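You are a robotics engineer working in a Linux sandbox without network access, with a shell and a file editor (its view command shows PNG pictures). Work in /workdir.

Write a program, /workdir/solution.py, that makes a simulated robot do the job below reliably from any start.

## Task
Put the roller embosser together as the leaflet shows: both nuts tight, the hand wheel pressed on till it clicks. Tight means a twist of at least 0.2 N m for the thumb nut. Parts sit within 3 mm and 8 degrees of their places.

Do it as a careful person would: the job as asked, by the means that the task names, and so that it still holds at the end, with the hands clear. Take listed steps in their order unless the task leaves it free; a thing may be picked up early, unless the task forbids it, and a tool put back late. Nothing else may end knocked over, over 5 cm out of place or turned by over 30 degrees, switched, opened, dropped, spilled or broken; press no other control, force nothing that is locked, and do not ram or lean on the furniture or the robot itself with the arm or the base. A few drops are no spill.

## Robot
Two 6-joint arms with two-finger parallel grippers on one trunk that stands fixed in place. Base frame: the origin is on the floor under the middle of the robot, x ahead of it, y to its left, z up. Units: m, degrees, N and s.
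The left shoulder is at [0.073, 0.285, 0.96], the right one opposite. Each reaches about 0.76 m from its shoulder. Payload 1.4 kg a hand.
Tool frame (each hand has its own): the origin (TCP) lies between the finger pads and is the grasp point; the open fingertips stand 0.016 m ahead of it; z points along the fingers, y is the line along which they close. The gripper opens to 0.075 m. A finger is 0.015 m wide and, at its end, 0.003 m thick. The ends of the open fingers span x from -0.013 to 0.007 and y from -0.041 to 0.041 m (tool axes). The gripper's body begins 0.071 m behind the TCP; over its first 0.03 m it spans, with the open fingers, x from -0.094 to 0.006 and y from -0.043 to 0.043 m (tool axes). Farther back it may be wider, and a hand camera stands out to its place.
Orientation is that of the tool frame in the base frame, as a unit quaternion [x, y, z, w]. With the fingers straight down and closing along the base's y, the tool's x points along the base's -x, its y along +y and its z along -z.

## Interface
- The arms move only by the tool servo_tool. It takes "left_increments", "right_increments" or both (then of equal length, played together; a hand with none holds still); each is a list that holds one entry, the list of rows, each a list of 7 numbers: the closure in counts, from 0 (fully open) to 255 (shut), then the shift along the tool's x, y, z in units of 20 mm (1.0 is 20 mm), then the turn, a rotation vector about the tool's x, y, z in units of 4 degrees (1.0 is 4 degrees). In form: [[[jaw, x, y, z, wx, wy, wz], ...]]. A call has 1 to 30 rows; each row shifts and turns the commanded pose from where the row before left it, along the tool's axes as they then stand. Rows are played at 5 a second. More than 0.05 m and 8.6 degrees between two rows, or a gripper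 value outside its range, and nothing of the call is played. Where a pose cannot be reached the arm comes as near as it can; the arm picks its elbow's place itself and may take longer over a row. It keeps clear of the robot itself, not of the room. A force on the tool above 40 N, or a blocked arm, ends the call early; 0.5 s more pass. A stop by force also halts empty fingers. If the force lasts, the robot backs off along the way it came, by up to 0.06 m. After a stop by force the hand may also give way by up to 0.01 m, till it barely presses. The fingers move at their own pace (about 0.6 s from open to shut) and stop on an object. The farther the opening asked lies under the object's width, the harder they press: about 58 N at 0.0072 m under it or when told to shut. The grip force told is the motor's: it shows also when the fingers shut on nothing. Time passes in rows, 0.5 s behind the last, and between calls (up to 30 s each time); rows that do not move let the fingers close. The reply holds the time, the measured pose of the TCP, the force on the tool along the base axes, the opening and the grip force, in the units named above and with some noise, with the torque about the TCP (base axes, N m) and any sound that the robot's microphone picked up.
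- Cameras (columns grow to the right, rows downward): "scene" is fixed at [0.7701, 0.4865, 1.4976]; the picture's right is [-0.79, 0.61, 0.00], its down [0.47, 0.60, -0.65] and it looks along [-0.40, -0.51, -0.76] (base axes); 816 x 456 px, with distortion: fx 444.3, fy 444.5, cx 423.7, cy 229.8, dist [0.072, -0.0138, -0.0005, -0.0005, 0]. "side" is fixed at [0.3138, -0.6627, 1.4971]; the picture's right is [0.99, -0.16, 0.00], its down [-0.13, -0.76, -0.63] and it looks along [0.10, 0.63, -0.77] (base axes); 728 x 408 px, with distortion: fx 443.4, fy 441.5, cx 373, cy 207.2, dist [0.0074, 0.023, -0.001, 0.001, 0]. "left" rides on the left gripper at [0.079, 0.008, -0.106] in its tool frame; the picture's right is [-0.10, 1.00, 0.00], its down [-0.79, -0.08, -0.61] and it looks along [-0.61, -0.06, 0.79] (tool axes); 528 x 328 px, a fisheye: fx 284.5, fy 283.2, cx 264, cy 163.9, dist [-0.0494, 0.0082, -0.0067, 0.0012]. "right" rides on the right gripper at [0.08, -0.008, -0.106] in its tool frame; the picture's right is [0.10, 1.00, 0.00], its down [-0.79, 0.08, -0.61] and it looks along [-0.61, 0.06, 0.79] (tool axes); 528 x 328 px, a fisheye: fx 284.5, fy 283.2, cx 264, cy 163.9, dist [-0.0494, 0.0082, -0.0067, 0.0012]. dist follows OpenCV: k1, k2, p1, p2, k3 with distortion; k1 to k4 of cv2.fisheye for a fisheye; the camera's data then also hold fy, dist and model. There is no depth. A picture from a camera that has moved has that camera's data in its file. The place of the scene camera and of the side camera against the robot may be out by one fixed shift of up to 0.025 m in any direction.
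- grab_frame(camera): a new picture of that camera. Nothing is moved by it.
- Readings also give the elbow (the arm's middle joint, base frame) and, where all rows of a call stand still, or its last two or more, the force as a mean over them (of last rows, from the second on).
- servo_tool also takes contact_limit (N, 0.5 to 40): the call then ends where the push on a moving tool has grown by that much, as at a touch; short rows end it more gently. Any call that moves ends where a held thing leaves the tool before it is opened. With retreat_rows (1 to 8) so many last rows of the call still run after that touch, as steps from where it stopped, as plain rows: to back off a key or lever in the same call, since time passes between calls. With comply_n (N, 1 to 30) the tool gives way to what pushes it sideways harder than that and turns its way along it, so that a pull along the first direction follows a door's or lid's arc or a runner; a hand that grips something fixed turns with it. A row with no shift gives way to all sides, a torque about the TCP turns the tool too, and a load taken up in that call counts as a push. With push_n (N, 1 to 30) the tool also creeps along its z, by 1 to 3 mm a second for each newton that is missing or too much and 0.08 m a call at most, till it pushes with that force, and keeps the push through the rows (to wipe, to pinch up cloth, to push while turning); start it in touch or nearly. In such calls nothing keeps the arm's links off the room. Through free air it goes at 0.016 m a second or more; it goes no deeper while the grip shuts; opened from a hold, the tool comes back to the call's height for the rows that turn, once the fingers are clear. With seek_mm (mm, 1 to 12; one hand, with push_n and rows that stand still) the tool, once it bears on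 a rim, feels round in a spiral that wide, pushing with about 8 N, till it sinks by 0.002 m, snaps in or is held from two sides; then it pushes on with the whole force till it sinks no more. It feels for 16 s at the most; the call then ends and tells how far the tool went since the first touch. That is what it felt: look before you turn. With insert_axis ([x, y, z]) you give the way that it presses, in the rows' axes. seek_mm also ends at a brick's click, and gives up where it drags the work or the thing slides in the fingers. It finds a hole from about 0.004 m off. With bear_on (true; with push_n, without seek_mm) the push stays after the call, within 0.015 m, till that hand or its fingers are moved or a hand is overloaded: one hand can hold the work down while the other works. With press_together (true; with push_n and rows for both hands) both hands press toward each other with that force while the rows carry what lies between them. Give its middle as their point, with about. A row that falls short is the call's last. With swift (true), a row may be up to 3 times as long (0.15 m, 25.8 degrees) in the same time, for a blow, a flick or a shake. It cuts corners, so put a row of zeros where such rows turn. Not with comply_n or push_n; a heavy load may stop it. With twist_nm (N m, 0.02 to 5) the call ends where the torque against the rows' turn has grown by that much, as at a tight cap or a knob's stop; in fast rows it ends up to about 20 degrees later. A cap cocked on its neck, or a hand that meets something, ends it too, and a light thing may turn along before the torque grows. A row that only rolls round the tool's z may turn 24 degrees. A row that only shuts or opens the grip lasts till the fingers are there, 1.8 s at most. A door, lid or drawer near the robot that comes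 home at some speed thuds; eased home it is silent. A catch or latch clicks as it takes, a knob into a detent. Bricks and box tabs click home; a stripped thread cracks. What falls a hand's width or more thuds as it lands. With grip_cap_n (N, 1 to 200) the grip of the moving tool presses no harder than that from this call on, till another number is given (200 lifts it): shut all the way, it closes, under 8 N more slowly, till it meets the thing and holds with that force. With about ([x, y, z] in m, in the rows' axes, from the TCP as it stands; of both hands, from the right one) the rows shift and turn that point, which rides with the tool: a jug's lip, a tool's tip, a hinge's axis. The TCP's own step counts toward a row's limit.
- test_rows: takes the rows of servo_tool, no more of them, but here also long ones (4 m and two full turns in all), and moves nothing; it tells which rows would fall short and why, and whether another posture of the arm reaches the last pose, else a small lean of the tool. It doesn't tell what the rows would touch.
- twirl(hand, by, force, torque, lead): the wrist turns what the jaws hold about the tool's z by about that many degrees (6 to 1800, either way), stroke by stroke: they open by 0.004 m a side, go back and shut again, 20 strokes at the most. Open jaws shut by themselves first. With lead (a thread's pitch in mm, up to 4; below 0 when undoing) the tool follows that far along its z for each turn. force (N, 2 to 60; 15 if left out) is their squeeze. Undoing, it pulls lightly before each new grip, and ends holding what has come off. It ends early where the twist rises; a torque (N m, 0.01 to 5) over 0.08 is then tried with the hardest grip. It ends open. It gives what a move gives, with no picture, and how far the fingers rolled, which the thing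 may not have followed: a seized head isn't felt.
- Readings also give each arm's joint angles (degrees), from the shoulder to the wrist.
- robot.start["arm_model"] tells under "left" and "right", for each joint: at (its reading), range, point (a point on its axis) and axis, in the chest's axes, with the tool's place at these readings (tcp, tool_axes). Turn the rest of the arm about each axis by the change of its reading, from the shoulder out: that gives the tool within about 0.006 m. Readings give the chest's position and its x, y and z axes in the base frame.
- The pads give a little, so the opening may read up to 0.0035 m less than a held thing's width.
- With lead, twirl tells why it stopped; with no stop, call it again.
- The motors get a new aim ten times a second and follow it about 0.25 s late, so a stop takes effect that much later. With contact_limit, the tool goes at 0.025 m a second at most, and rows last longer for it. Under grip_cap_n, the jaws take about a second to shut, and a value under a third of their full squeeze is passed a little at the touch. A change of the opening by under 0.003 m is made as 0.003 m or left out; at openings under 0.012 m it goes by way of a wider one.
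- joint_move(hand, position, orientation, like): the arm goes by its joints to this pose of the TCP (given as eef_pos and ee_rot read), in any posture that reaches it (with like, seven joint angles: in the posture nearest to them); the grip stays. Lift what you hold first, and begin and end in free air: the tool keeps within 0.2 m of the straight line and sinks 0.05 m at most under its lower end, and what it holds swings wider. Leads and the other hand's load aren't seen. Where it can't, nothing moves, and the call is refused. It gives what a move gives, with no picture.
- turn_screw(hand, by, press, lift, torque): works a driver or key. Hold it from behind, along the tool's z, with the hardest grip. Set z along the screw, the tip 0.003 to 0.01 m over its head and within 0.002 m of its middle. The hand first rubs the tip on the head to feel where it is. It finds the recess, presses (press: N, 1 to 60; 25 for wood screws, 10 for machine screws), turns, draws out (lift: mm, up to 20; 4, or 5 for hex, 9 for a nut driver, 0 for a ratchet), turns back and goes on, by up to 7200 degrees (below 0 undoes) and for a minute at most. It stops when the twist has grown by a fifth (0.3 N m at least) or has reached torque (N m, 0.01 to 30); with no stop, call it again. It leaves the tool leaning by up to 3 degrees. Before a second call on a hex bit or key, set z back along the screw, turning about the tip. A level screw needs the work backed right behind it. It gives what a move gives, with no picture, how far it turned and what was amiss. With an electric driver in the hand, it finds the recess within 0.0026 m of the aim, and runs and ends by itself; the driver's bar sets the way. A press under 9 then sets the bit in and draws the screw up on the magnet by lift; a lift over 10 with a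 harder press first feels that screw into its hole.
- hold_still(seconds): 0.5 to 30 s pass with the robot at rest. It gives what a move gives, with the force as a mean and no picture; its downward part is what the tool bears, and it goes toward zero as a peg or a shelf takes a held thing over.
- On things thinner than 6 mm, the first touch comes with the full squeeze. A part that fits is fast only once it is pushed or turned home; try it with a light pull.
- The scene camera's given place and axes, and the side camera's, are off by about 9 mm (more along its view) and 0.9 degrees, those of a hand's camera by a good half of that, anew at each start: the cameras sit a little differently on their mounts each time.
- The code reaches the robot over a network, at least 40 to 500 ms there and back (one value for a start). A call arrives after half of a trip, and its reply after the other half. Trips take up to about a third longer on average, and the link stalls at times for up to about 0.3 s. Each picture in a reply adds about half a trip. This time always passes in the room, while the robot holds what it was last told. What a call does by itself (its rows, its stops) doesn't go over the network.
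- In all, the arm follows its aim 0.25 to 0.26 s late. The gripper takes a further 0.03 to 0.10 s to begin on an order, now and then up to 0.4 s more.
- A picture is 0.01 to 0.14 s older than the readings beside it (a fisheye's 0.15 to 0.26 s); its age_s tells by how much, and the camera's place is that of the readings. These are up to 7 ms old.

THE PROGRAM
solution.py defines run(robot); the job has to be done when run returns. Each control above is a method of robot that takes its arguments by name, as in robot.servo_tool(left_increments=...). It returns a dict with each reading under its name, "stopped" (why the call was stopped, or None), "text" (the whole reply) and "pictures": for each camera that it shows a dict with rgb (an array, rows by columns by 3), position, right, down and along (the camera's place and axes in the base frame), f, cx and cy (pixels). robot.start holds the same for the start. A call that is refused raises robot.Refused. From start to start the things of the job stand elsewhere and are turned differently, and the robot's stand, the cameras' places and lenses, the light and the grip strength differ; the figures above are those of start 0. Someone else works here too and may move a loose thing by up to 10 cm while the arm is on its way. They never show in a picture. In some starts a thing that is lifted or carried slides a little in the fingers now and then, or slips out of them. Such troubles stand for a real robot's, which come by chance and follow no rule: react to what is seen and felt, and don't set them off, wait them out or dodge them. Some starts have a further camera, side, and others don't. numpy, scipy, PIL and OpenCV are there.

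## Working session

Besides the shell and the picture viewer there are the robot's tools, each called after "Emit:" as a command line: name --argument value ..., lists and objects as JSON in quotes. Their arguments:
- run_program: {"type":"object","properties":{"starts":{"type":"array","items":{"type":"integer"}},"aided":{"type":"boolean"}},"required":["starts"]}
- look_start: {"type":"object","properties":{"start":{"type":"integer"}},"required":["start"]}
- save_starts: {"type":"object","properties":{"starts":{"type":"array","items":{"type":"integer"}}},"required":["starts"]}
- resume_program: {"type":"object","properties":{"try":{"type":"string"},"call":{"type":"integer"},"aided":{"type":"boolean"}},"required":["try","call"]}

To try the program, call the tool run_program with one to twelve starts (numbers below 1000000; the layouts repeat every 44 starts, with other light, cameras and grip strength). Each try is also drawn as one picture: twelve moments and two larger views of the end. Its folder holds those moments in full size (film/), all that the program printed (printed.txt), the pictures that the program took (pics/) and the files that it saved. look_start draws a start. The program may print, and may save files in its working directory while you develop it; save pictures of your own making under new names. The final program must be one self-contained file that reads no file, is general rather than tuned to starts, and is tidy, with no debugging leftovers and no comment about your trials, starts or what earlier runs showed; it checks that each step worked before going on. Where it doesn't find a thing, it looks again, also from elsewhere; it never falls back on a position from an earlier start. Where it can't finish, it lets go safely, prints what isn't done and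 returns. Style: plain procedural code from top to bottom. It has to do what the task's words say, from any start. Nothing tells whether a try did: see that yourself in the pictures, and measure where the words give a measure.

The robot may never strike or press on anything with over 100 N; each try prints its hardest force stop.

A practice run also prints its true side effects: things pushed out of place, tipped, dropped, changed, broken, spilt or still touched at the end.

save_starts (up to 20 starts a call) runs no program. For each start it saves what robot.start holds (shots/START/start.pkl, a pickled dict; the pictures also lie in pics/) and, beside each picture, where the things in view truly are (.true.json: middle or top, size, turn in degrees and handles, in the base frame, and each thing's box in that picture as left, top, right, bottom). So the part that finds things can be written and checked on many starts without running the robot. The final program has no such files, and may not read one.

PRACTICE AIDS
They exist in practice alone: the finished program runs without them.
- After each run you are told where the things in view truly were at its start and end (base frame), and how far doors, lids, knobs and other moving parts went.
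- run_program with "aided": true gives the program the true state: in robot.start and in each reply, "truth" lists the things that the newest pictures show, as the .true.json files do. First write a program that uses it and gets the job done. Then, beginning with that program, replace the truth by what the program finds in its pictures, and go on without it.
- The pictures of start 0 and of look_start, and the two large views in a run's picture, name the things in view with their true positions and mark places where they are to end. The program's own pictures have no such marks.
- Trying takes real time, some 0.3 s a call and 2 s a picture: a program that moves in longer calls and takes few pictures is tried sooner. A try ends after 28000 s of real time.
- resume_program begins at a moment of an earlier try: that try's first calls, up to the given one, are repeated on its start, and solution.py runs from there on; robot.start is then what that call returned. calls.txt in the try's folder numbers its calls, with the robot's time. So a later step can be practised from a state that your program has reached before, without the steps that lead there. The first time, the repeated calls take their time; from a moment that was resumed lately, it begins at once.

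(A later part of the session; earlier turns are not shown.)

```bash
cd /workdir; cat src/m_seat.py src/n_nuts.py; cat tools/live.py tools/hooks.py
```

```text
# ---------------------------------------------------------------- putting parts into the frame

# How far a nut slides onto its stud before the thread takes it.
NUT_LEAD_IN = 4 * MM
# Where a part is first held and looked at (mm): so far beside its way in, and so far before it would touch.
FIRST_HOVER = {"feed": (0, -15, 15), "wheel": (0, 0, 40)}
# How far short of its place a part may be let go; the others slide home by themselves once they are guided.
MOST_SHORT = {"bridge": 4 * MM, "feed": 4 * MM, "wheel": 6 * MM}
# Spots at which a part is tried (mm), along and across the camera's line of sight; distances along it are seen less well.
TRIAL_SPOTS = [(0, 0), (1.5, 0), (-1.3, 0), (3, 0), (0.7, 1.3), (0.7, -1.3), (-2.7, 0), (0.4, 0),
               (2.2, 1.3), (2.2, -1.3), (4.4, 0), (-0.8, 1.3), (-0.8, -1.3), (0.7, 2.6), (0.7, -2.6), (1, 0)]


def guide_axes(kind):
    """Two directions across the way on which a part goes in, and the direction that it comes from, in the frame's axes."""
    return np.transpose([Y, Z, X]) if kind == "wheel" else np.eye(3)


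def tool_for(cell, arm, place, rise, aside=(0, 0)):
    """The tool pose that has the held part so far off a place given in the frame's own axes."""
    return cell["frame"]["pose"] @ shift(*guide_axes(arm["held"]["kind"]) @ np.r_[aside, rise]) @ place @ inverse(arm["in hand"])


def offset_now(cell, arm, place):
    """From a place in the frame to the held part, along its guide axes."""
    return (apply(inverse(cell["frame"]["pose"]), arm["held"]["pose"][:3, 3]) - place[:3, 3]) @ guide_axes(arm["held"]["kind"])


def steer(cell, arm, place, shifts, speed=0.04):
    """Takes the command through these shifts along the held part's guide axes. Returns the part's offset after that."""
    axes = cell["frame"]["pose"][:3, :3] @ guide_axes(arm["held"]["kind"])
    aims = [arm["aim"]] + [shift(*axes @ one) @ arm["aim"] for one in shifts]
    play(cell, [(arm, [step for a, b in zip(aims, aims[1:]) for step in line(a, b, speed)])])
    return offset_now(cell, arm, place)


def ring(radius):
    """Shifts that go once round and back to the middle."""
    return [radius * spin(angle * Z) @ X for angle in np.arange(7) * np.pi / 3] + [np.zeros(3)]


def enter(cell, arm, place, entry, aside):
    """Lowers the held part in small steps, keeping it in line, and feels round where it rests. Returns the rise that it gets to."""
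    offsets = [offset_now(cell, arm, place)]
    while offsets[-1][2] > entry - 2 * MM and len(offsets) < 14:
        offsets.append(steer(cell, arm, place, [np.r_[0.6 * (aside - offsets[-1][:2]), -3.5 * MM]]))
        span = 2 if offsets[-1][2] < entry + 4 * MM else 4
        if len(offsets) > span and offsets[-1 - span][2] - offsets[-1][2] < 2 * MM:
            break
    for radius in (4 * MM, 6 * MM):
        if offsets[-1][2] > entry - 2 * MM:
            offsets.append(steer(cell, arm, place, ring(radius)))
    return offsets[-1][2]


def slide_down(cell, arm, place, goal, lean=0.0):
    """Slides the guided part down to a rise, leaning so far along the first guide axis. Returns the rise that it gets to."""
    level = rise = offset_now(cell, arm, place)[2]
    lowest, stalls = goal - (4 if goal > 1.5 * MM else 6) * MM, 0
    while rise > goal + 1.5 * MM and stalls < (2 if rise < goal + 8 * MM else 4):
        step, before = np.array([lean, 0, max(level - 18 * MM, rise - 20 * MM, lowest) - level]), rise
        level, lean = level + step[2], 0.0
        rise = steer(cell, arm, place, [step + aside for aside in ring(stalls * 2.5 * MM)] if stalls else [step], 0.045)[2]
        stalls += before - rise < 1.5 * MM or level <= lowest
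    return rise


def slip_past_collar(cell, arm, place, goal):
    """A bearing may land on the collar of the roller under it: then it drags the roller inward and comes down again."""
    outward, rise = np.sign(place[0, 3]) * X, offset_now(cell, arm, place)[2]
    for attempt in range(3):
        if rise > goal + 3.5 * MM or rise > 3.3 * MM and attempt == 0:
            dragging = [-4 * Z, -4 * Z - 13 * outward, 13 * Z - 4 * outward, 13 * Z + 2 * outward, np.zeros(3)]
            rise = steer(cell, arm, place, np.array(dragging) * MM)[2]
    return rise


def entry_rise(kind, place):
    """The rise over its place at which a part comes level with the top of the posts or pins, or with the end of the stub."""
    if kind == "wheel":
        return 14 * MM
    top = {"bridge": STUD_TOP, "nut": STUD_TOP, "feed": FEED_PIN_TOP}.get(kind, POST_TOP) * MM
    return top - (place[2, 3] - COLLAR if kind in ROLLERS else apply(place, SHAPES[kind]["corners"])[:, 2].min())


def near_hole(arm):
    """The held feed plate's hole that is next to the fingers, in the plate's own axes."""
    return FEED_X * MM * np.sign(inverse(arm["in hand"])[0, 3]) * X


def tipped(arm, place, degrees):
    """The feed plate's place, turned about its near hole so that the far end is up."""
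    return place @ nudged(np.eye(4), np.r_[0, 0, 0, np.radians(degrees) * np.cross(Z, unit(near_hole(arm)))], near_hole(arm))


def swing_onto_pin(cell, arm, place):
    """With the feed plate's near hole on its pin, lowers the far end and swings it to and fro over the other pin."""
    levelling = gap(arm["held"]["pose"], cell["frame"]["pose"] @ tipped(arm, place, -1))[3:]
    pivot = apply(arm["aim"] @ arm["in hand"], near_hole(arm))
    aims = [arm["aim"]] + [nudged(arm["aim"], np.r_[-7 * MM * Z, levelling + np.radians(swing) * Z], pivot) for swing in (0, 3, -3, 2, 0)]
    play(cell, [(arm, [step for a, b in zip(aims, aims[1:]) for step in line(a, b, 0.03, 1.2)])])


def line_up(cell, arm, place, rise, aside=(0, 0)):
    """Brings the held part to rest over its place, looking again after each long correction. Returns whether the frame is there."""
    for _ in range(3):
        if not look_at_frame(cell, arm)["frame seen"]:
            return False
        distance, angle = apart(tool_now(arm), tool_for(cell, arm, place, rise, aside))
        settle_at(cell, arm, tool_for(cell, arm, place, rise, aside), 1.2 * MM, 2)
        if distance < 0.015 and angle < 3:
            break
    return True


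def bring_home(cell, arm, place, entry, goal):
    """Takes a part that seems to have found its way in down to a rise. Returns whether it got far enough to be let go."""
    kind = arm["held"]["kind"]
    over_roller = kind == "double" or kind == "half" and place[2, 3] > 0.05
    far_enough = MOST_SHORT.get(kind, max(goal + 3.5 * MM, entry - 8 * MM))
    if kind == "feed":
        swing_onto_pin(cell, arm, place)
    if slide_down(cell, arm, place, goal, 3 * MM * np.sign(place[0, 3]) * over_roller) < far_enough and over_roller:
        slip_past_collar(cell, arm, place, goal)
    if kind == "wheel":
        look_at_frame(cell, arm)
    return offset_now(cell, arm, place)[2] < far_enough


def feel_way_in(cell, arm, place, entry, goal):
    """Tries the held part at its place and at spots round it, till it is guided and goes home. Returns whether it did."""
    kind, rim = arm["held"]["kind"], entry
    entering = tipped(arm, place, 3) if kind == "feed" else place
    sight = unit((arm["held"]["pose"] - tool_now(arm) @ arm["mount"])[:3, 3] @ cell["frame"]["pose"][:3, :3] @ guide_axes(kind)[:, :2])
    for along, across in TRIAL_SPOTS:
        aside = (along * sight + across * sight[::-1] * (-1, 1)) * MM
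        if not line_up(cell, arm, entering, rim + 7 * MM, aside):
            break
        rise = enter(cell, arm, entering, rim, aside)
        if rise < rim - 2 * MM and bring_home(cell, arm, place, entry, goal):
            return True
        rim = max(entry, min(rise, entry + 3 * MM))
        settle_at(cell, arm, tool_for(cell, arm, entering, rim + 11 * MM), 4 * MM)
    return False


def put_in(cell, plan, seat_pose):
    """Puts the held part into its place and lets it go. Returns whether it did."""
    arm, kind = plan["arm"], plan["thing"]["kind"]
    place = seat_pose @ plan["release"]["symmetry"]
    entry, hover = entry_rise(kind, place), np.array(FIRST_HOVER.get(kind, (0, 0, 15))) * MM
    travel(cell, arm, tool_for(cell, arm, place, entry + hover[2], hover[:2]))
    if kind in ROLLERS:
        if not line_up(cell, arm, place, entry + 5 * MM):
            return False
        entry = COLLAR - 2 * MM
        advance(cell, arm, tool_for(cell, arm, place, entry + 14 * MM), 0.05)
    if not feel_way_in(cell, arm, place, entry, {"nut": entry - NUT_LEAD_IN, "wheel": 2 * MM}.get(kind, plan["release"]["rise"])):
        arm["shunned"].append(tool_now(arm))
        return False
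    let_go(cell, arm, plan["release"]["opening"], 0.02 * Z)
    return True


# ---------------------------------------------------------------- running the thumb nuts down

NUT_OPEN, NUT_HELD, NUT_LOST = 0.043, 0.0215, 0.0222
# A nut goes down a millimetre a turn, and takes about six turns.
NUT_TRAVEL = 6 * MM


def longest_run(good):
    """Start and length of the longest row of true values."""
    edges = np.flatnonzero(np.diff(np.r_[0, good, 0]))
    starts, lengths = edges[::2], edges[1::2] - edges[::2]
    return (starts[lengths.argmax()], lengths.max()) if len(starts) else (0, 0)


def stroke_for(arm, middle):
    """Tool poses 5 degrees apart, clockwise, on the longest turn that the arm can give a nut whose middle is there."""
    best, headings = [], np.arange(0, -720, -5)
    for tilt in (0, 10, -10, 20, -20, 30, -30):
        leaning = turn(Y, tilt) @ pose(DOWN) @ shift(0.08 * MM * tilt, 0, -14.5 * MM)
        grasp = shift(z=-MM - apply(leaning, FINGER_POINTS[:5])[:, 2].min()) @ leaning
        tools = np.array([shift(*middle) @ turn(Z, angle) @ grasp for angle in headings])
        start, length = longest_run(joint_room(arm, tools) > 4)
        if min(length, 37) > len(best) + 4:
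            best = list(tools[start + max(length - 37, 0) // 2:][:min(length, 37)])
    return best


def twist_lag(arm):
    """By how many degrees the hand trails a clockwise command; the wrist gives a degree for about 0.115 N m."""
    return np.degrees(gap(arm["aim"], arm["read"])[5])


def tighten(cell, arm, most):
    """Turns the nut on with the hardest grip till it takes about 0.4 N m, by so many degrees at most. Returns whether it did."""
    set_opening(cell, arm, 0.0)
    start = arm["read"]
    for _ in range(20):
        aim = nudged(arm["aim"], np.r_[np.zeros(5), np.radians(twist_lag(arm) - 7)], apply(arm["aim"], 0.012 * Z))
        if apart(start, aim)[1] > most or not play(cell, [(arm, [aim] * 2)]) or arm["opening"] < 0.018:
            return False
        if twist_lag(arm) > 3.3 and cell["reply"][arm["hand"] + "_wrist_torque"][2] > 0.38:
            return True
    return False


def run_down(cell, arm, nut, stroke):
    """Turns the nut stroke by stroke, quickly for the first five turns, and tightens it. Returns whether it got tight."""
    lead, strain, snug = (arm["aim"] - stroke[0])[:3, 3], np.zeros(3), False
    for _ in range(10 * 72 // len(stroke)):
        aims = [shift(*lead + strain * k / len(stroke)) @ reading for k, reading in enumerate(stroke)]
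        if snug and tighten(cell, arm, min(5 * len(stroke), 85)):
            return True
        if not snug:
            arm["asked"] = NUT_HELD
            play(cell, [(arm, [arm["aim"]] + aims[::-4 if nut["turns"] < 5.1 else -2][::-1])], swift=True, twist_nm=0.15)
            if arm["opening"] < NUT_LOST:
                return False
        snug = not snug and (bool(cell["reply"]["stopped"]) or twist_lag(arm) > 2)
        strain += 0.5 * gap(arm["aim"], arm["read"])[:3] * (1, 1, 0)
        here = np.argmin([apart(arm["aim"], aim)[1] for aim in aims])
        nut["turns"] += here / 72
        arm["asked"] = NUT_OPEN
        play(cell, [(arm, [arm["aim"]] * 2 + aims[:here + 1:4][::-1])], swift=True)
        lead += 0.5 * gap(arm["read"], grip_height(nut) @ stroke[0])[:3]
    return False


def grip_height(nut):
    """The fingers take a nut higher up while it is still high on its stud."""
    return shift(z=0.5 * max(NUT_TRAVEL - nut["turns"] * MM, 0))


def screw_down(cell, nut):
    """Brings a hand over a nut on its stud and screws it down. Returns the arm, and whether the nut got tight."""
    middle = (cell["frame"]["pose"] @ nut["seat"]["pose"])[:3, 3]
    arm, tools = max(((arm, stroke_for(arm, middle)) for arm in cell["arms"]),
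                     key=lambda choice: len(choice[1]) - 20 * np.linalg.norm(middle - choice[0]["shoulder"]))
    if len(tools) < 14:
        raise Trouble("a thumb nut is out of reach")
    park(cell, other_arm(cell, arm))
    arm["asked"] = NUT_OPEN
    travel(cell, arm, shift(z=0.022) @ tools[0])
    look_at_frame(cell, arm)
    tools = [shift(*((cell["frame"]["pose"] @ nut["seat"]["pose"])[:3, 3] - middle)) @ tool for tool in tools]
    settle_at(cell, arm, grip_height(nut) @ tools[0], 1.2 * MM)
    tight = run_down(cell, arm, nut, [reading_for(arm, tool) for tool in tools])
    let_go(cell, arm, NUT_OPEN, 0.02 * Z)
    return arm, tight
# helpers for test programs that run on the robot
import sys; sys.path[:0]=['/workdir/tools']
from lib import *
exec(compile(src(),'SRC','exec'))
from sheet import sheet
np.set_printoptions(suppress=True,precision=2,linewidth=200)
U=np.array([1000]*3+[57.3]*3)
NAME={'embosser frame':'frame','half bearing':'half','double bearing':'double','spring pad':'pad','rubber roller':'rubber','flower roller':'flower','top bridge':'bridge','feed plate':'feed','thumb nut':'nut','hand wheel':'wheel'}
G={'calls':0,'truth':None,'log':None}
def log(*a):
    if G['log'] is None: G['log']=open('log.txt','w')
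    print(f"[{G['calls']}]",*a,file=G['log'],flush=True)
class Proxy:
    def __init__(s,r): s.r=r;s.start=r.start;s.Refused=r.Refused;G.update(calls=0,log=None,moves=None,truth=r.start.get('truth'))
    def __getattr__(s,n):
        def call(**k):
            G['calls']+=1;r=getattr(s.r,n)(**k);G['last']=r
            if r.get('truth'): G['truth']=r['truth']
            if n=='servo_tool':
                for l in r['text'].split('\n'):
                    if not l.startswith(('time_s','left_','right_','left ','right ','chest','stopped')) and l.strip(): log('NOTE',l[:200])
            if r.get('stopped'): log('STOPPED',n,r['stopped'])
            for l in r['text'].split('\n'):
                if n!='servo_tool' and any(w in l.lower() for w in('sound','heard','click','thud','crack')): log('HEARD',l[:200])
            return r
        return call
def state(cell,arm,tag=''):
    r=cell['reply'];h=arm['hand']
    log(tag,'lag',gap(arm['aim'],arm['read'])*U,'F',r.get(h+'_mean force',r[h+'_wrist_force']),'T',r[h+'_wrist_torque'],'w',arm['opening'],r['stopped'] or '')
def save(cell,name):
    c={k:v for k,v in cell.items() if k not in('robot','reply','grasps','blank view')}
    sh=[(t,t.pop('shape')) for t in cell['things']+[cell[k] for k in('mat','ground','rests','leaflet')]]
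    pickle.dump((c,G['calls']),open(f'{name}.pkl','wb'))
    for t,s in sh: t['shape']=s
    log('SAVED',name)
def load(robot,path):
    c,n=pickle.load(open(path,'rb'))
    for t in c['things']+[c[k] for k in('mat','ground','rests','leaflet')]: t['shape']=SHAPES[t['kind']]
    c.update(robot=robot,grasps={});c.setdefault('clicked',False)
    for t in c['things']:
        if t['kind'] in('flower','wheel') and not t['seat'] and t['pose'][1,0]>0: t['pose']=t['pose']@turn(Z,180)
    st=pickle.load(open('/workdir/shots/0/start.pkl','rb'))['pictures']['left'];c['blank view']={'rgb':st['rgb'],'lens':st}
    for t in c['things']: t.setdefault('unsure',False)
    for a in c['arms']: a.setdefault('shunned',[])
    if robot: G['calls']=n;take_in(c,robot.start)
    return c
def drawn(view,things,others=None,s=2,g=0.7):
    im=cv2.resize((255*(view['rgb']/255)**g).astype(np.uint8),None,fx=s,fy=s,interpolation=cv2.INTER_CUBIC)
    for t in things:
        e=edges_of(view,t,*visible_outline(view,t,things if others is None else others))
        for u in e['pixels']: cv2.circle(im,(int(((u[0]+.5)*s-.5)*16),int(((u[1]+.5)*s-.5)*16)),8,(0,255,255),-1,cv2.LINE_AA,4)
    return im
def shot(cell,view,name,things=None):
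    cv2.imwrite(f"{G['calls']:03d}_{name}.jpg",drawn(view,things or cell['things'],cell['things'])[:,:,::-1])
def raw(v): return dict(hand=v['arm']['hand'],rgb=v['rgb'],lens=v['lens'],read=v['read'],camera=v['camera'],opening=v['opening'],mount=v['arm']['mount'])
def true_in_frame(kind,near=None):
    T=G['truth'];F=[t for t in T if t['name']=='embosser frame']
    if F: G['F']=shift(*F[0]['centre'])@turn(Z,F[0]['yaw'])@shift(z=-.056)
    return [(apply(inverse(G['F']),t['centre']).round(4)*1000,t['tilt'],t['yaw'],[round(z*1000-749) for z in t['foot_top_z']]) for t in T if NAME.get(t['name'])==kind and np.linalg.norm(apply(inverse(G['F']),t['centre'])[:2])<.125]
def file_view(cell,path,opening):
    import json
    j=json.load(open(path+'.json'));j['rgb']=cv2.imread(path+'.png')[:,:,::-1].copy()
    return make_view(cell['arms'][path.endswith('right')],j,opening)
def crop(view,things,others=None,r=55,s=4):
    u=project(view['lens'],apply(inverse(view['camera']),things[0]['pose'][:3,3][None]))[0]
    return cv2.getRectSubPix(drawn(view,things,others,s),(2*r*s,2*r*s),(float(u[0]*s),float(u[1]*s)))
def brief(r): return ' | '.join(l for l in r['text'].split('\n') if not l.startswith(('left_','right_','left ','right ','chest')))
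exec(compile(open('/workdir/tools/hooks.py').read(),'HOOKS','exec'))
# wraps the program's functions with logging; exec'd in live's namespace
import time as _t, traceback as _tb
def wrap(name):
    def deco(f):
        inner=globals()[name]
        globals()[name]=lambda *a,**k: f(inner,*a,**k)
    return deco
def now(cell): return 't=%.0f'%cell['reply']['time_s']
def keep(cell,view,name):
    things=[{k:v for k,v in t.items() if k!='shape'} for t in cell['things']]
    arm=view['arm'];held=[i for i,t in enumerate(cell['things']) if t is arm['held']]
    a={k:v for k,v in arm.items() if k!='held'}
    pickle.dump(dict(view=raw(view),arm=a,held=held,things=things,mat=cell['mat']['pose'],truth=G['truth']),open(f"{G['calls']:03d}_{name}.view",'wb'))
def true_near(kind,place,r=25):
    try: return [(p-place[:3,3]*1000,a) for p,a,*b in true_in_frame(kind) if np.linalg.norm(p[:2]-place[:2,3]*1000)<r and abs(p[2]-place[2,3]*1000-35)<45]
    except Exception: return None
@wrap('survey')
def _(f,cell):
    f(cell);log('SURVEY',now(cell),' '.join('%s%.0f'%(t['kind'][:3],100*t['support']) for t in cell['things']),'missing',[k for k in COUNTS if missing(cell,k)]);save(cell,'surveyed')
@wrap('search')
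def _(f,cell,kind,near=None):
    log('SEARCH',kind,near,now(cell));save(cell,'search%d'%G['calls']) if 'frame' in cell else 0;f(cell,kind,near);log('SEARCHED',kind,missing(cell,kind),now(cell),[((t['pose'][:3,3]*1000).round(),round(angle_between(t['pose'][:3,2],Z))) for t in cell['things'][-1:]],'true',[x for x in truly(kind) if near is None or np.linalg.norm(x[0][:2]-near[:2]*1000)<150])
@wrap('bring_frame')
def _(f,cell):
    f(cell);log('FRAME AT',cell['frame']['pose'][:3,3]*1000,heading(cell['frame']['pose'][:3,0]),now(cell));save(cell,'placed')
@wrap('drag')
def _(f,cell,plan):
    log('DRAG',plan['arm']['hand'],len(plan['path']),plan['width'],gap(cell['frame']['pose'],plan['path'][-1])*U);G['loud']=1;f(cell,plan);G['loud']=0;log('dragged, short by',gap(cell['frame']['pose'],plan['path'][-1])*U)
@wrap('fit_frame')
def _(f,cell,view,doubt):
    b=cell['frame']['pose'];r=f(cell,view,doubt);log('fit_frame',r,gap(b,cell['frame']['pose'])*U);shot(cell,view,'frame');return r
DROP={}
def fake_slip(cell,arm,readings):
    """practice only: lets the held part fall after G['drop_in'] rows"""
    rows=[s for a,b in zip([arm['aim']]+readings,readings) for s in line(a,b,.24,8.4)];n=G['drop_in']
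    if n>=len(rows): G['drop_in']-=len(rows);return
    G['drop_in']=None;rows=(rows+rows[-1:])[:n+2];r=rows_through(arm,rows)
    for row in r[n:]: row[0]=float(255*(1-(arm['width']+.014)/.075))
    take_in(cell,cell['robot'].servo_tool(**{arm['hand']+'_increments':[r]}));arm['aim']=rows[-1]
    log('DROPPED',arm['held']['kind'],'at',arm['held']['pose'][:3,3]*1000);G['dropped']=arm['held']['kind'];arm['held']=None
    raise Slip()
def truly(kind): return [((np.array(t['centre'])*1000).round(),t['tilt']) for t in G['truth'] or [] if NAME.get(t['name'])==kind]
@wrap('play')
def _(f,cell,paths,**k):
    if G.get('drop_in') is not None and paths[0][0]['held']: fake_slip(cell,*paths[0])
    try: r=f(cell,paths,**k)
    except Slip: state(cell,paths[0][0],'SLIP');raise
    if G.get('loud') or not r: state(cell,paths[0][0],'      ')
    return r
@wrap('plan_move')
def _(f,cell,things,where):
    t=_t.process_time();p=f(cell,things,where)
    log('PLAN',things[0]['kind'],now(cell),'cpu %.1f'%(_t.process_time()-t),p and '%s cost %.0f moves %d rise %.1f open %.0f w %.0f skew %.0f'%(p['arm']['hand'],p['cost'],p['moves'],p['release']['rise']*1000,p['opening']*1000,p['width']*1000,apart(p['skew'],np.eye(4))[1]));return p
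@wrap('lay_aside')
def _(f,cell,thing,avoid): log('ASIDE',thing['kind']);f(cell,thing,avoid)
@wrap('refit')
def _(f,cell,view,thing):
    b=thing['pose'];r=f(cell,view,thing);log('hover',r,'%.2f'%thing['support'],gap(b,thing['pose'])*U,'match %.2f'%view['match'],'beyond',view['arm']['beyond']*U);shot(cell,view,'hover_'+thing['kind']);keep(cell,view,'hover_'+thing['kind']);return r
@wrap('take')
def _(f,cell,plan):
    if G.get('may_drop') and np.random.random()<DROP.get(plan['thing']['kind'],0): G['drop_in']=int(np.random.randint(1,11));G['may_drop']=0
    r=f(cell,plan);a=plan['arm'];log('take',r,'w %.1f'%(a['opening']*1000),r and gap(inverse(plan['grasp']),a['in hand'])*U);return r
@wrap('set_down')
def _(f,cell,*a): log('SET DOWN');f(cell,*a)
@wrap('travel')
def _(f,cell,arm,tool,rest=1):
    r=f(cell,arm,tool,rest);G['drop_in']=None
    if not r: log('TRAVEL FAILED',arm['hand'],gap(tool_now(arm),tool)*U)
    return r
@wrap('look_at_frame')
def _(f,cell,arm,*a):
    b=cell['frame']['pose'];v=f(cell,arm,*a);t=arm['held'];s='look F%.2f'%cell['frame']['support'];name=G.get('tag') or (t['kind'] if t else 'look')
    shot(cell,v,name);keep(cell,v,name);d=gap(b,cell['frame']['pose'])*U
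    if t and G.get('place') is not None:
        place=G['place'];log(s,d[[0,1,5]],'P%.2f/%.0f'%(t['support'],t['seen']),'slip',gap(arm['as taken'],arm['in hand'])*U,'at',gap(place,inverse(cell['frame']['pose'])@t['pose'])*U,'true',(true_near(t['kind'],place) or [])[-1:])
    else: log(s,d[[0,1,5]])
    return v
@wrap('put_in')
def _(f,cell,plan,seat_pose,*a):
    G['place']=seat_pose@plan['release']['symmetry'];r=f(cell,plan,seat_pose,*a);G['place']=None;log('put_in',r);return r
@wrap('steer')
def _(f,cell,arm,place,shifts,*a):
    r=f(cell,arm,place,shifts,*a);log('   r%d %5.1f'%(len(shifts),shifts[-1][2]*1000),gap(place,inverse(cell['frame']['pose'])@arm['held']['pose'])*U,cell['reply'][arm['hand']+'_wrist_force']);return r
for _n in ('enter','slide_down','slip_past_collar'):
    def _w(f,*a,_n=_n):
        r=f(*a);log(' ',_n,'%.1f -> %.1f'%(a[3]*1000,r*1000));return r
    wrap(_n)(_w)
@wrap('side_view')
def _(f,cell,arm,thing,*a):
    G['tag']='check_'+thing['kind'];v=f(cell,arm,thing,*a);G['tag']=None;log('CHECK true',true_near(thing['kind'],thing['seat']['pose']));return v
@wrap('fit_in_frame')
def _(f,cell,views,thing,poses):
    g=f(cell,views,thing,poses);log('  fit',g['there'],'%.2f c%.2f'%(g['support'],colour_share(views,g,[o for o in cell['things'] if o is not thing])),gap(thing['seat']['pose'],inverse(cell['frame']['pose'])@g['pose'])*U);return g
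@wrap('sits')
def _(f,*a):
    r=f(*a)
    if not r: log('DOES NOT SIT')
    return r
@wrap('bring_home')
def _(f,cell,arm,place,*a):
    r=f(cell,arm,place,*a);log('  home',r,offset_now(cell,arm,place)*1000);return r
@wrap('swing_onto_pin')
def _(f,cell,arm,place):
    f(cell,arm,place);log('  swung',gap(place,inverse(cell['frame']['pose'])@arm['held']['pose'])*U)
@wrap('tighten')
def _(f,*a):
    r=f(*a);log('  tighten',r);return r
@wrap('screw_down')
def _(f,cell,nut,*a):
    save(cell,'nut%d'%G['calls']);G['loud']=1;r=f(cell,nut,*a);G['loud']=0;log('SCREWED',r[1],'%.1f'%nut['turns'],now(cell));return r
@wrap('press_wheel')
def _(f,cell,n):
    save(cell,'wheel%d'%G['calls']);G['loud']=1;r=f(cell,n);G['loud']=0;log('PRESSED',r,now(cell));return r
@wrap('fit_part')
def _(f,cell,place):
    k=[i for i,s in enumerate(SEATS) if s is place or s['name']==place['name'] and np.allclose(s['pose'],place['pose'])][0]
    G['may_drop']=1;log('==== SEAT',k,place['name'],now(cell));f(cell,place);save(cell,'s%d'%k)
@wrap('run')
def _(f,robot):
    try: f(Proxy(robot))
    except Exception: t=[l for l in _tb.format_exc().split('\n') if 'SRC' in l or l[:1]!=' '];log('\n'.join(t));print('\n'.join(t[-4:]))
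    log('END t=%.0f cpu %.0f'%(G['last']['time_s'] if 'time_s' in G['last'] else -1,_t.process_time()))
@wrap('take_in')
def _(f,cell,reply):
    r=f(cell,reply)
    if G.get('moves') is None: G['moves']=open('moves.txt','w')
    for a in cell['arms']:
        if 'aim' in a and (apart(a['read'],a.get('_last',np.eye(4)))[0]>.0005 or abs(a['opening']-a.get('_w',0))>.001):
            print(f"[{G['calls']}]",a['hand'][0],(a['read'][:3,3]*1000).round(1),'tilt %.0f'%angle_between(a['read'][:3,2],-Z),'F',reply[a['hand']+'_wrist_force'],'w %.1f'%(1000*a['opening']),file=G['moves'],flush=True)
        a['_last'],a['_w']=a['read'],a['opening']
    return r
@wrap('forget')
def _(f,cell,thing): log('FORGET',thing['kind'],thing['pose'][:3,3]*1000);f(cell,thing)
@wrap('make_room')
def _(f,cell,thing): log('MAKE ROOM');save(cell,'room%d'%G['calls']);f(cell,thing)
```

```bash
cd /workdir; for s in 583 599; do d=runs/039_start$s; echo "== $d"; grep -v '   r[0-9]' $d/log.txt | grep -v ' lag ' | grep -E "SEAT|DROPPED|FORGET|MAKE ROOM|PLAN.*None|SEARCH|FAILED|SLIP|NOT SIT|STOPPED|take False|hover False|put_in False|SCREWED|PRESSED|SET DOWN|Traceback|NOTE|HEARD|missing \['" | grep -v "torque grew\|twist\|turn has grown" | cut -c1-150 | tail -45; done
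```

```text
== runs/039_start583
[761] SEARCHED wheel 0 t=1086 [(array([336., 108., 771.]), 0)] true []
[763] hover False 0.00 [0.   0.   0.02 0.   0.   0.  ] match 0.62 beyond [ 0.5  -0.48 -1.73 -0.15 -0.09 -0.07]
[763] FORGET wheel [336.23 108.44 770.58]
[763] SEARCH wheel [0.34 0.11 0.75] t=1094
[768] SEARCHED wheel 0 t=1103 [(array([673., 291., 762.]), 0)] true [(array([335., 110., 786.]), 90)]
[770] hover False 0.29 [-1.51  1.84  0.03 -0.    0.   -0.76] match 0.99 beyond [ 0.19  0.12  0.2  -0.05 -0.02  0.06]
[770] FORGET wheel [671.2  293.29 761.54]
[770] SEARCH wheel [0.67 0.29 0.75] t=1108
[829] SEARCHED wheel 0 t=1183 [(array([336., 109., 771.]), 0)] true []
[831] hover False 0.00 [ 0.    0.   -0.09 -0.   -0.    0.  ] match 0.57 beyond [ 0.1  -0.56 -1.78 -0.04 -0.01 -0.02]
[831] FORGET wheel [336.32 108.87 770.58]
[831] SEARCH wheel [0.34 0.11 0.75] t=1190
[836] SEARCHED wheel 0 t=1200 [(array([673., 291., 761.]), 0)] true [(array([335., 110., 786.]), 90)]
[838] hover False 0.32 [ 17.5  -13.2    0.09  -0.     0.   -43.23] match 0.99 beyond [ 0.19  0.09  0.19 -0.04 -0.02  0.05]
[838] FORGET wheel [690.22 278.05 761.55]
[838] SEARCH wheel [0.69 0.28 0.75] t=1205
[897] SEARCHED wheel 0 t=1280 [(array([336., 110., 771.]), 0)] true []
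[899] hover False 0.00 [ 0.   -0.   -0.07 -0.   -0.    0.  ] match 0.62 beyond [ 0.46 -0.46 -1.75 -0.12 -0.06 -0.09]
[899] FORGET wheel [335.65 109.75 770.58]
[899] SEARCH wheel [0.34 0.11 0.75] t=1287
[904] SEARCHED wheel 0 t=1297 [(array([676., 292., 761.]), 0)] true [(array([335., 110., 786.]), 90)]
[906] hover False 0.30 [ 17.86 -14.66   0.3   -0.     0.   -43.55] match 0.99 beyond [ 0.24  0.14  0.23 -0.05 -0.03  0.07]
[906] FORGET wheel [694.11 277.09 761.72]
[906] SEARCH wheel [0.69 0.28 0.75] t=1302
[965] SEARCHED wheel 0 t=1376 [(array([336., 110., 771.]), 0)] true []
[967] hover False 0.00 [ 0.   -0.   -0.03  0.    0.    0.  ] match 0.60 beyond [ 0.81 -0.63 -1.66 -0.19 -0.09 -0.1 ]
[967] FORGET wheel [335.78 110.14 770.58]
[967] SEARCH wheel [0.34 0.11 0.75] t=1383
[972] SEARCHED wheel 0 t=1393 [(array([676., 292., 761.]), 0)] true [(array([335., 110., 786.]), 90)]
[974] hover False 0.32 [ 17.32 -14.76   0.14  -0.     0.   -43.93] match 0.99 beyond [ 0.26  0.15  0.25 -0.06 -0.03  0.08]
[974] FORGET wheel [693.5  277.28 761.57]
[974] SEARCH wheel [0.69 0.28 0.75] t=1398
[1033] SEARCHED wheel 0 t=1472 [(array([336., 109., 771.]), 0)] true []
[1035] hover False 0.00 [ 0.   -0.   -0.03  0.    0.    0.  ] match 0.63 beyond [ 0.34 -0.53 -1.55 -0.13 -0.08 -0.1 ]
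[1035] FORGET wheel [336.27 108.51 770.58]
[1035] SEARCH wheel [0.34 0.11 0.75] t=1480
[1040] SEARCHED wheel 0 t=1489 [(array([680., 292., 761.]), 0)] true [(array([335., 110., 786.]), 90)]
[1042] hover False 0.28 [ 16.01 -13.7    0.19   0.    -0.   -47.2 ] match 0.99 beyond [ 0.15  0.07  0.13 -0.02 -0.02  0.04]
[1042] FORGET wheel [695.97 278.51 761.65]
[1042] SEARCH wheel [0.7  0.28 0.75] t=1494
[1101] SEARCHED wheel 0 t=1570 [(array([336., 109., 771.]), 0)] true []
[1103] hover False 0.00 [ 0.    0.   -0.12 -0.   -0.    0.  ] match 0.61 beyond [ 1.31 -0.94 -1.81 -0.18 -0.1  -0.17]
[1103] FORGET wheel [335.92 108.87 770.58]
[1103] SEARCH wheel [0.34 0.11 0.75] t=1578
[1108] SEARCHED wheel 0 t=1587 [(array([680., 292., 761.]), 0)] true [(array([335., 110., 786.]), 90)]
== runs/039_start599
[642] SEARCHED nut 0 t=1102 [(array([ 480., -362.,  742.]), 0)] true [(array([ 482., -362.,  745.]), 0)]
[644] hover False 0.43 [-0.07  0.55  0.15 -0.    0.   -0.01] match 0.66 beyond [-0.93 -0.97 -0.29  0.04  0.09  0.18]
[644] FORGET nut [ 480.37 -361.45  742.42]
[644] SEARCH nut [ 0.48 -0.36  0.75] t=1105
[648] SEARCHED nut 0 t=1110 [(array([ 481., -362.,  742.]), 0)] true [(array([ 482., -362.,  745.]), 0)]
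[650] hover False 0.45 [-0.39  0.48  0.23 -0.   -0.   -0.09] match 0.65 beyond [-0.84 -1.04  0.02  0.01  0.01  0.15]
[650] FORGET nut [ 480.28 -361.38  742.43]
[650] SEARCH nut [ 0.48 -0.36  0.75] t=1113
[654] SEARCHED nut 0 t=1118 [(array([ 481., -362.,  742.]), 0)] true [(array([ 482., -362.,  745.]), 0)]
[656] hover False 0.45 [-0.45  0.4   0.42  0.    0.    0.29] match 0.66 beyond [-0.91 -0.63 -0.28  0.06  0.07  0.29]
[656] FORGET nut [ 480.27 -361.42  742.57]
[656] SEARCH nut [ 0.48 -0.36  0.75] t=1120
[660] SEARCHED nut 0 t=1125 [(array([ 481., -362.,  742.]), 0)] true [(array([ 482., -362.,  745.]), 0)]
[662] hover False 0.44 [-0.52  0.56  0.26 -0.    0.   -0.02] match 0.62 beyond [-0.84 -1.05  0.21  0.02 -0.    0.18]
[662] FORGET nut [ 480.14 -361.42  742.54]
[662] SEARCH nut [ 0.48 -0.36  0.75] t=1128
[666] SEARCHED nut 0 t=1132 [(array([ 481., -362.,  742.]), 0)] true [(array([ 482., -362.,  745.]), 0)]
[668] hover False 0.49 [-0.41  0.43  0.18 -0.    0.   -0.01] match 0.66 beyond [-0.81 -0.79 -0.2   0.04  0.04  0.21]
[668] FORGET nut [ 480.21 -361.48  742.51]
[668] SEARCH nut [ 0.48 -0.36  0.75] t=1135
[672] SEARCHED nut 0 t=1140 [(array([ 481., -362.,  742.]), 0)] true [(array([ 482., -362.,  745.]), 0)]
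[674] hover False 0.45 [-0.12  0.47  0.24 -0.   -0.   -0.04] match 0.64 beyond [-0.97 -0.98 -0.12  0.06  0.04  0.24]
[674] FORGET nut [ 480.51 -361.43  742.53]
[674] SEARCH nut [ 0.48 -0.36  0.75] t=1143
[678] SEARCHED nut 0 t=1147 [(array([ 481., -362.,  742.]), 0)] true [(array([ 482., -362.,  745.]), 0)]
[680] hover False 0.47 [-0.22  0.37  0.35 -0.   -0.   -0.03] match 0.61 beyond [-0.88 -0.84 -0.09  0.    0.04  0.17]
[680] FORGET nut [ 480.44 -361.58  742.56]
[680] SEARCH nut [ 0.48 -0.36  0.75] t=1150
[684] SEARCHED nut 0 t=1155 [(array([ 481., -362.,  742.]), 0)] true [(array([ 482., -362.,  745.]), 0)]
[686] hover False 0.50 [-0.58  0.83  0.23 -0.    0.    0.02] match 0.68 beyond [-0.43 -0.98  0.09  0.01  0.03  0.22]
[686] FORGET nut [ 480.09 -361.2   742.55]
[686] SEARCH nut [ 0.48 -0.36  0.75] t=1158
[690] SEARCHED nut 0 t=1162 [(array([ 481., -362.,  742.]), 0)] true [(array([ 482., -362.,  745.]), 0)]
[692] hover False 0.48 [-0.42  0.49  0.37 -0.   -0.   -0.05] match 0.63 beyond [-0.73 -0.77 -0.05  0.02  0.03  0.15]
[692] FORGET nut [ 480.28 -361.45  742.53]
[692] SEARCH nut [ 0.48 -0.36  0.75] t=1165
[696] SEARCHED nut 0 t=1170 [(array([ 481., -362.,  742.]), 0)] true [(array([ 482., -362.,  745.]), 0)]
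[698] hover False 0.44 [-0.46  0.37  0.18 -0.   -0.    0.01] match 0.67 beyond [-1.05 -0.62 -0.2   0.04  0.09  0.27]
[698] FORGET nut [ 480.25 -361.5   742.44]
[698] SEARCH nut [ 0.48 -0.36  0.75] t=1172
[702] SEARCHED nut 0 t=1177 [(array([ 481., -362.,  742.]), 0)] true [(array([ 482., -362.,  745.]), 0)]
[704] hover False 0.43 [-0.72  0.46  0.26 -0.    0.   -0.58] match 0.66 beyond [-0.93 -0.67 -0.01  0.05  0.04  0.24]
[704] FORGET nut [ 480.03 -361.46  742.39]
[704] SEARCH nut [ 0.48 -0.36  0.75] t=1180
[708] SEARCHED nut 0 t=1184 [(array([ 481., -362.,  742.]), 0)] true [(array([ 482., -362.,  745.]), 0)]
```

```bash
cd /workdir; d=runs/039_start583; grep -v '   r[0-9]' $d/log.txt | grep -v ' lag ' | awk '/SEAT 14/,0' | head -60 | cut -c1-190; ls $d | grep -i wheel | head -30; d=runs/039_start599; ls $d/*hover_nut*.jpg | head
```

```text
[637] ==== SEAT 14 hand wheel t=914
[637] PLAN wheel t=914 cpu 0.0 right cost 16 moves 1 rise 0.0 open 62 w 48 skew 0
[639] hover True 0.38 [-0.44  1.25 -0.25 -0.   -0.    1.19] match 0.88 beyond [-1.3   0.37  0.42 -0.15  0.23  0.13]
[646] DROPPED wheel at [ 474.4 -138.3  796.3]
[648] FORGET wheel [ 474.4 -138.3  796.3]
[648] SEARCH wheel [ 0.47 -0.14  0.75] t=931
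[648] SAVED search648
[652] SEARCHED wheel 0 t=937 [(array([ 476., -138.,  771.]), 0)] true [(array([ 474., -140.,  773.]), 90)]
[652] PLAN wheel t=937 cpu 0.0 right cost 16 moves 1 rise 0.0 open 62 w 48 skew 0
[654] hover False 0.30 [-0.24  0.66  0.79  0.    0.    0.01] match 0.88 beyond [-0.56  0.7  -0.67 -0.11  0.06  0.04]
[654] FORGET wheel [ 475.4  -137.65  771.49]
[654] SEARCH wheel [ 0.48 -0.14  0.75] t=941
[654] SAVED search654
[658] SEARCHED wheel 0 t=948 [(array([ 476., -137.,  770.]), 0)] true [(array([ 475., -139.,  773.]), 90)]
[658] PLAN wheel t=948 cpu 0.0 right cost 16 moves 1 rise 0.0 open 62 w 48 skew 0
[660] hover False 0.31 [-0.1   0.22  0.79  0.    0.   -0.11] match 0.86 beyond [-1.2   0.3  -0.26 -0.14  0.16  0.04]
[660] FORGET wheel [ 475.92 -137.13  771.27]
[660] SEARCH wheel [ 0.48 -0.14  0.75] t=952
[660] SAVED search660
[664] SEARCHED wheel 0 t=959 [(array([ 476., -137.,  771.]), 0)] true [(array([ 476., -139.,  773.]), 90)]
[664] PLAN wheel t=959 cpu 0.0 right cost 17 moves 1 rise 0.0 open 62 w 48 skew 0
[666] hover True 0.50 [ 0.31  0.2   0.96 -0.    0.    1.06] match 0.83 beyond [-1.53  0.07 -0.59 -0.14  0.24  0.07]
[673] take True w 46.6 [ 0.7  0.  -2.   0.   0.   0. ]
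[676] look F0.61 [-0.14  0.5  -0.07] P0.41/411 slip [ 2.41 -0.1   0.74 -0.06 -0.24  0.31] at [50.17  8.73 -5.95 -5.4  -4.84  0.1 ] true []
[679] look F0.61 [ 0.56 -1.19  0.33] P0.43/378 slip [ 2.34 -0.15  0.6  -0.08 -0.65  0.45] at [25.42 -1.34 -2.04 -0.13 -0.61 -0.24] true []
[685]   enter 14.0 -> 7.7
[686]   slide_down 2.0 -> 0.9
[687] look F0.52 [ 0.18 -0.47 -0.22] P0.00/0 slip [ 2.34 -0.15  0.6  -0.08 -0.65  0.45] at [ 0.92  0.03  1.78 -0.16 -0.3   0.61] true [(array([1.5, 0.3, 0. ]), 90)]
[687]   home True [0.03 1.78 0.92]
[689] put_in True
[691] look F0.44 [ 1.08 -0.3  -0.22]
[691] CHECK true [(array([ 1.5,  0.3, -1. ]), 90)]
[691]   fit False 0.24 c0.67 [ 1.88  0.05  0.03 -0.   -0.12  0.03]
[691]   fit False 0.11 c0.01 [15.54 -0.    0.   -0.    0.02  0.08]
[693] look F0.47 [-0.65  0.51  0.22]
[693] CHECK true [(array([ 1.5,  0.3, -1. ]), 90)]
[693]   fit False 0.24 c0.63 [ 1.09  0.02 -0.34 -0.    0.08 -0.05]
[693]   fit False 0.09 c0.20 [15.27  0.14 -0.2  -0.   -0.06 -0.06]
[695] look F0.59 [-0.08 -0.1  -0.06]
[695] CHECK true [(array([ 1.5,  0.3, -1. ]), 90)]
[695]   fit False 0.20 c0.52 [ 1.13 -0.06 -0.4   0.    0.09  0.01]
[695]   fit False 0.07 c0.15 [15.26  0.16 -0.23 -0.   -0.01 -0.09]
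[695] FORGET wheel [336.42 108.8  784.56]
[695] SEARCH wheel [0.34 0.11 0.75] t=999
[695] SAVED search695
[700] SEARCHED wheel 0 t=1007 [(array([671., 291., 761.]), 0)] true [(array([335., 110., 786.]), 90)]
[700] DOES NOT SIT
[700] PLAN wheel t=1007 cpu 0.8 left cost 104 moves 2 rise 0.0 open 28 w 14 skew 0
[702] hover False 0.25 [-1.94  1.07  0.22 -0.    0.   -1.89] match 0.99 beyond [ 0.2   0.13  0.2  -0.05 -0.02  0.07]
[702] FORGET wheel [668.86 292.07 761.66]
[702] SEARCH wheel [0.67 0.29 0.75] t=1012
[702] SAVED search702
[761] SEARCHED wheel 0 t=1086 [(array([336., 108., 771.]), 0)] true []
[761] PLAN wheel t=1086 cpu 0.9 right cost 75 moves 2 rise 0.0 open 62 w 48 skew 0
[763] hover False 0.00 [0.   0.   0.02 0.   0.   0.  ] match 0.62 beyond [ 0.5  -0.48 -1.73 -0.15 -0.09 -0.07]
[763] FORGET wheel [336.23 108.44 770.58]
[763] SEARCH wheel [0.34 0.11 0.75] t=1094
[763] SAVED search763
[768] SEARCHED wheel 0 t=1103 [(array([673., 291., 762.]), 0)] true [(array([335., 110., 786.]), 90)]
[768] PLAN wheel t=1103 cpu 0.9 left cost 104 moves 2 rise 0.0 open 28 w 14 skew 0
1035_hover_wheel.jpg
1035_hover_wheel.view
1042_hover_wheel.jpg
1042_hover_wheel.view
1103_hover_wheel.jpg
1103_hover_wheel.view
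639_hover_wheel.jpg
639_hover_wheel.view
654_hover_wheel.jpg
654_hover_wheel.view
660_hover_wheel.jpg
660_hover_wheel.view
666_hover_wheel.jpg
666_hover_wheel.view
676_wheel.jpg
676_wheel.view
679_wheel.jpg
679_wheel.view
687_wheel.jpg
687_wheel.view
691_check_wheel.jpg
691_check_wheel.view
693_check_wheel.jpg
693_check_wheel.view
695_check_wheel.jpg
695_check_wheel.view
702_hover_wheel.jpg
702_hover_wheel.view
763_hover_wheel.jpg
763_hover_wheel.view
runs/039_start599/559_hover_nut.jpg
runs/039_start599/614_hover_nut.jpg
runs/039_start599/620_hover_nut.jpg
runs/039_start599/626_hover_nut.jpg
runs/039_start599/632_hover_nut.jpg
runs/039_start599/638_hover_nut.jpg
runs/039_start599/644_hover_nut.jpg
runs/039_start599/650_hover_nut.jpg
runs/039_start599/656_hover_nut.jpg
runs/039_start599/662_hover_nut.jpg
```

```bash
cd /workdir; cat > scratch/mont.py <<'E'
import sys,cv2,numpy as np
fs=sys.argv[2:];c=int(sys.argv[1])
ims=[cv2.imread(f) for f in fs];h,w=ims[0].shape[:2];s=1600/c/w
ims=[cv2.resize(i,(int(w*s),int(h*s)),interpolation=cv2.INTER_AREA) for i in ims]
while len(ims)%c: ims.append(ims[0]*0)
cv2.imwrite('/workdir/scratch/v.png',np.vstack([np.hstack(ims[k:k+c]) for k in range(0,len(ims),c)]))
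E
python3 scratch/mont.py 2 runs/039_start583/{654_hover_wheel,691_check_wheel,695_check_wheel,702_hover_wheel}.jpg runs/039_start599/{644,559}_hover_nut.jpg
```

```text
(no output)
```

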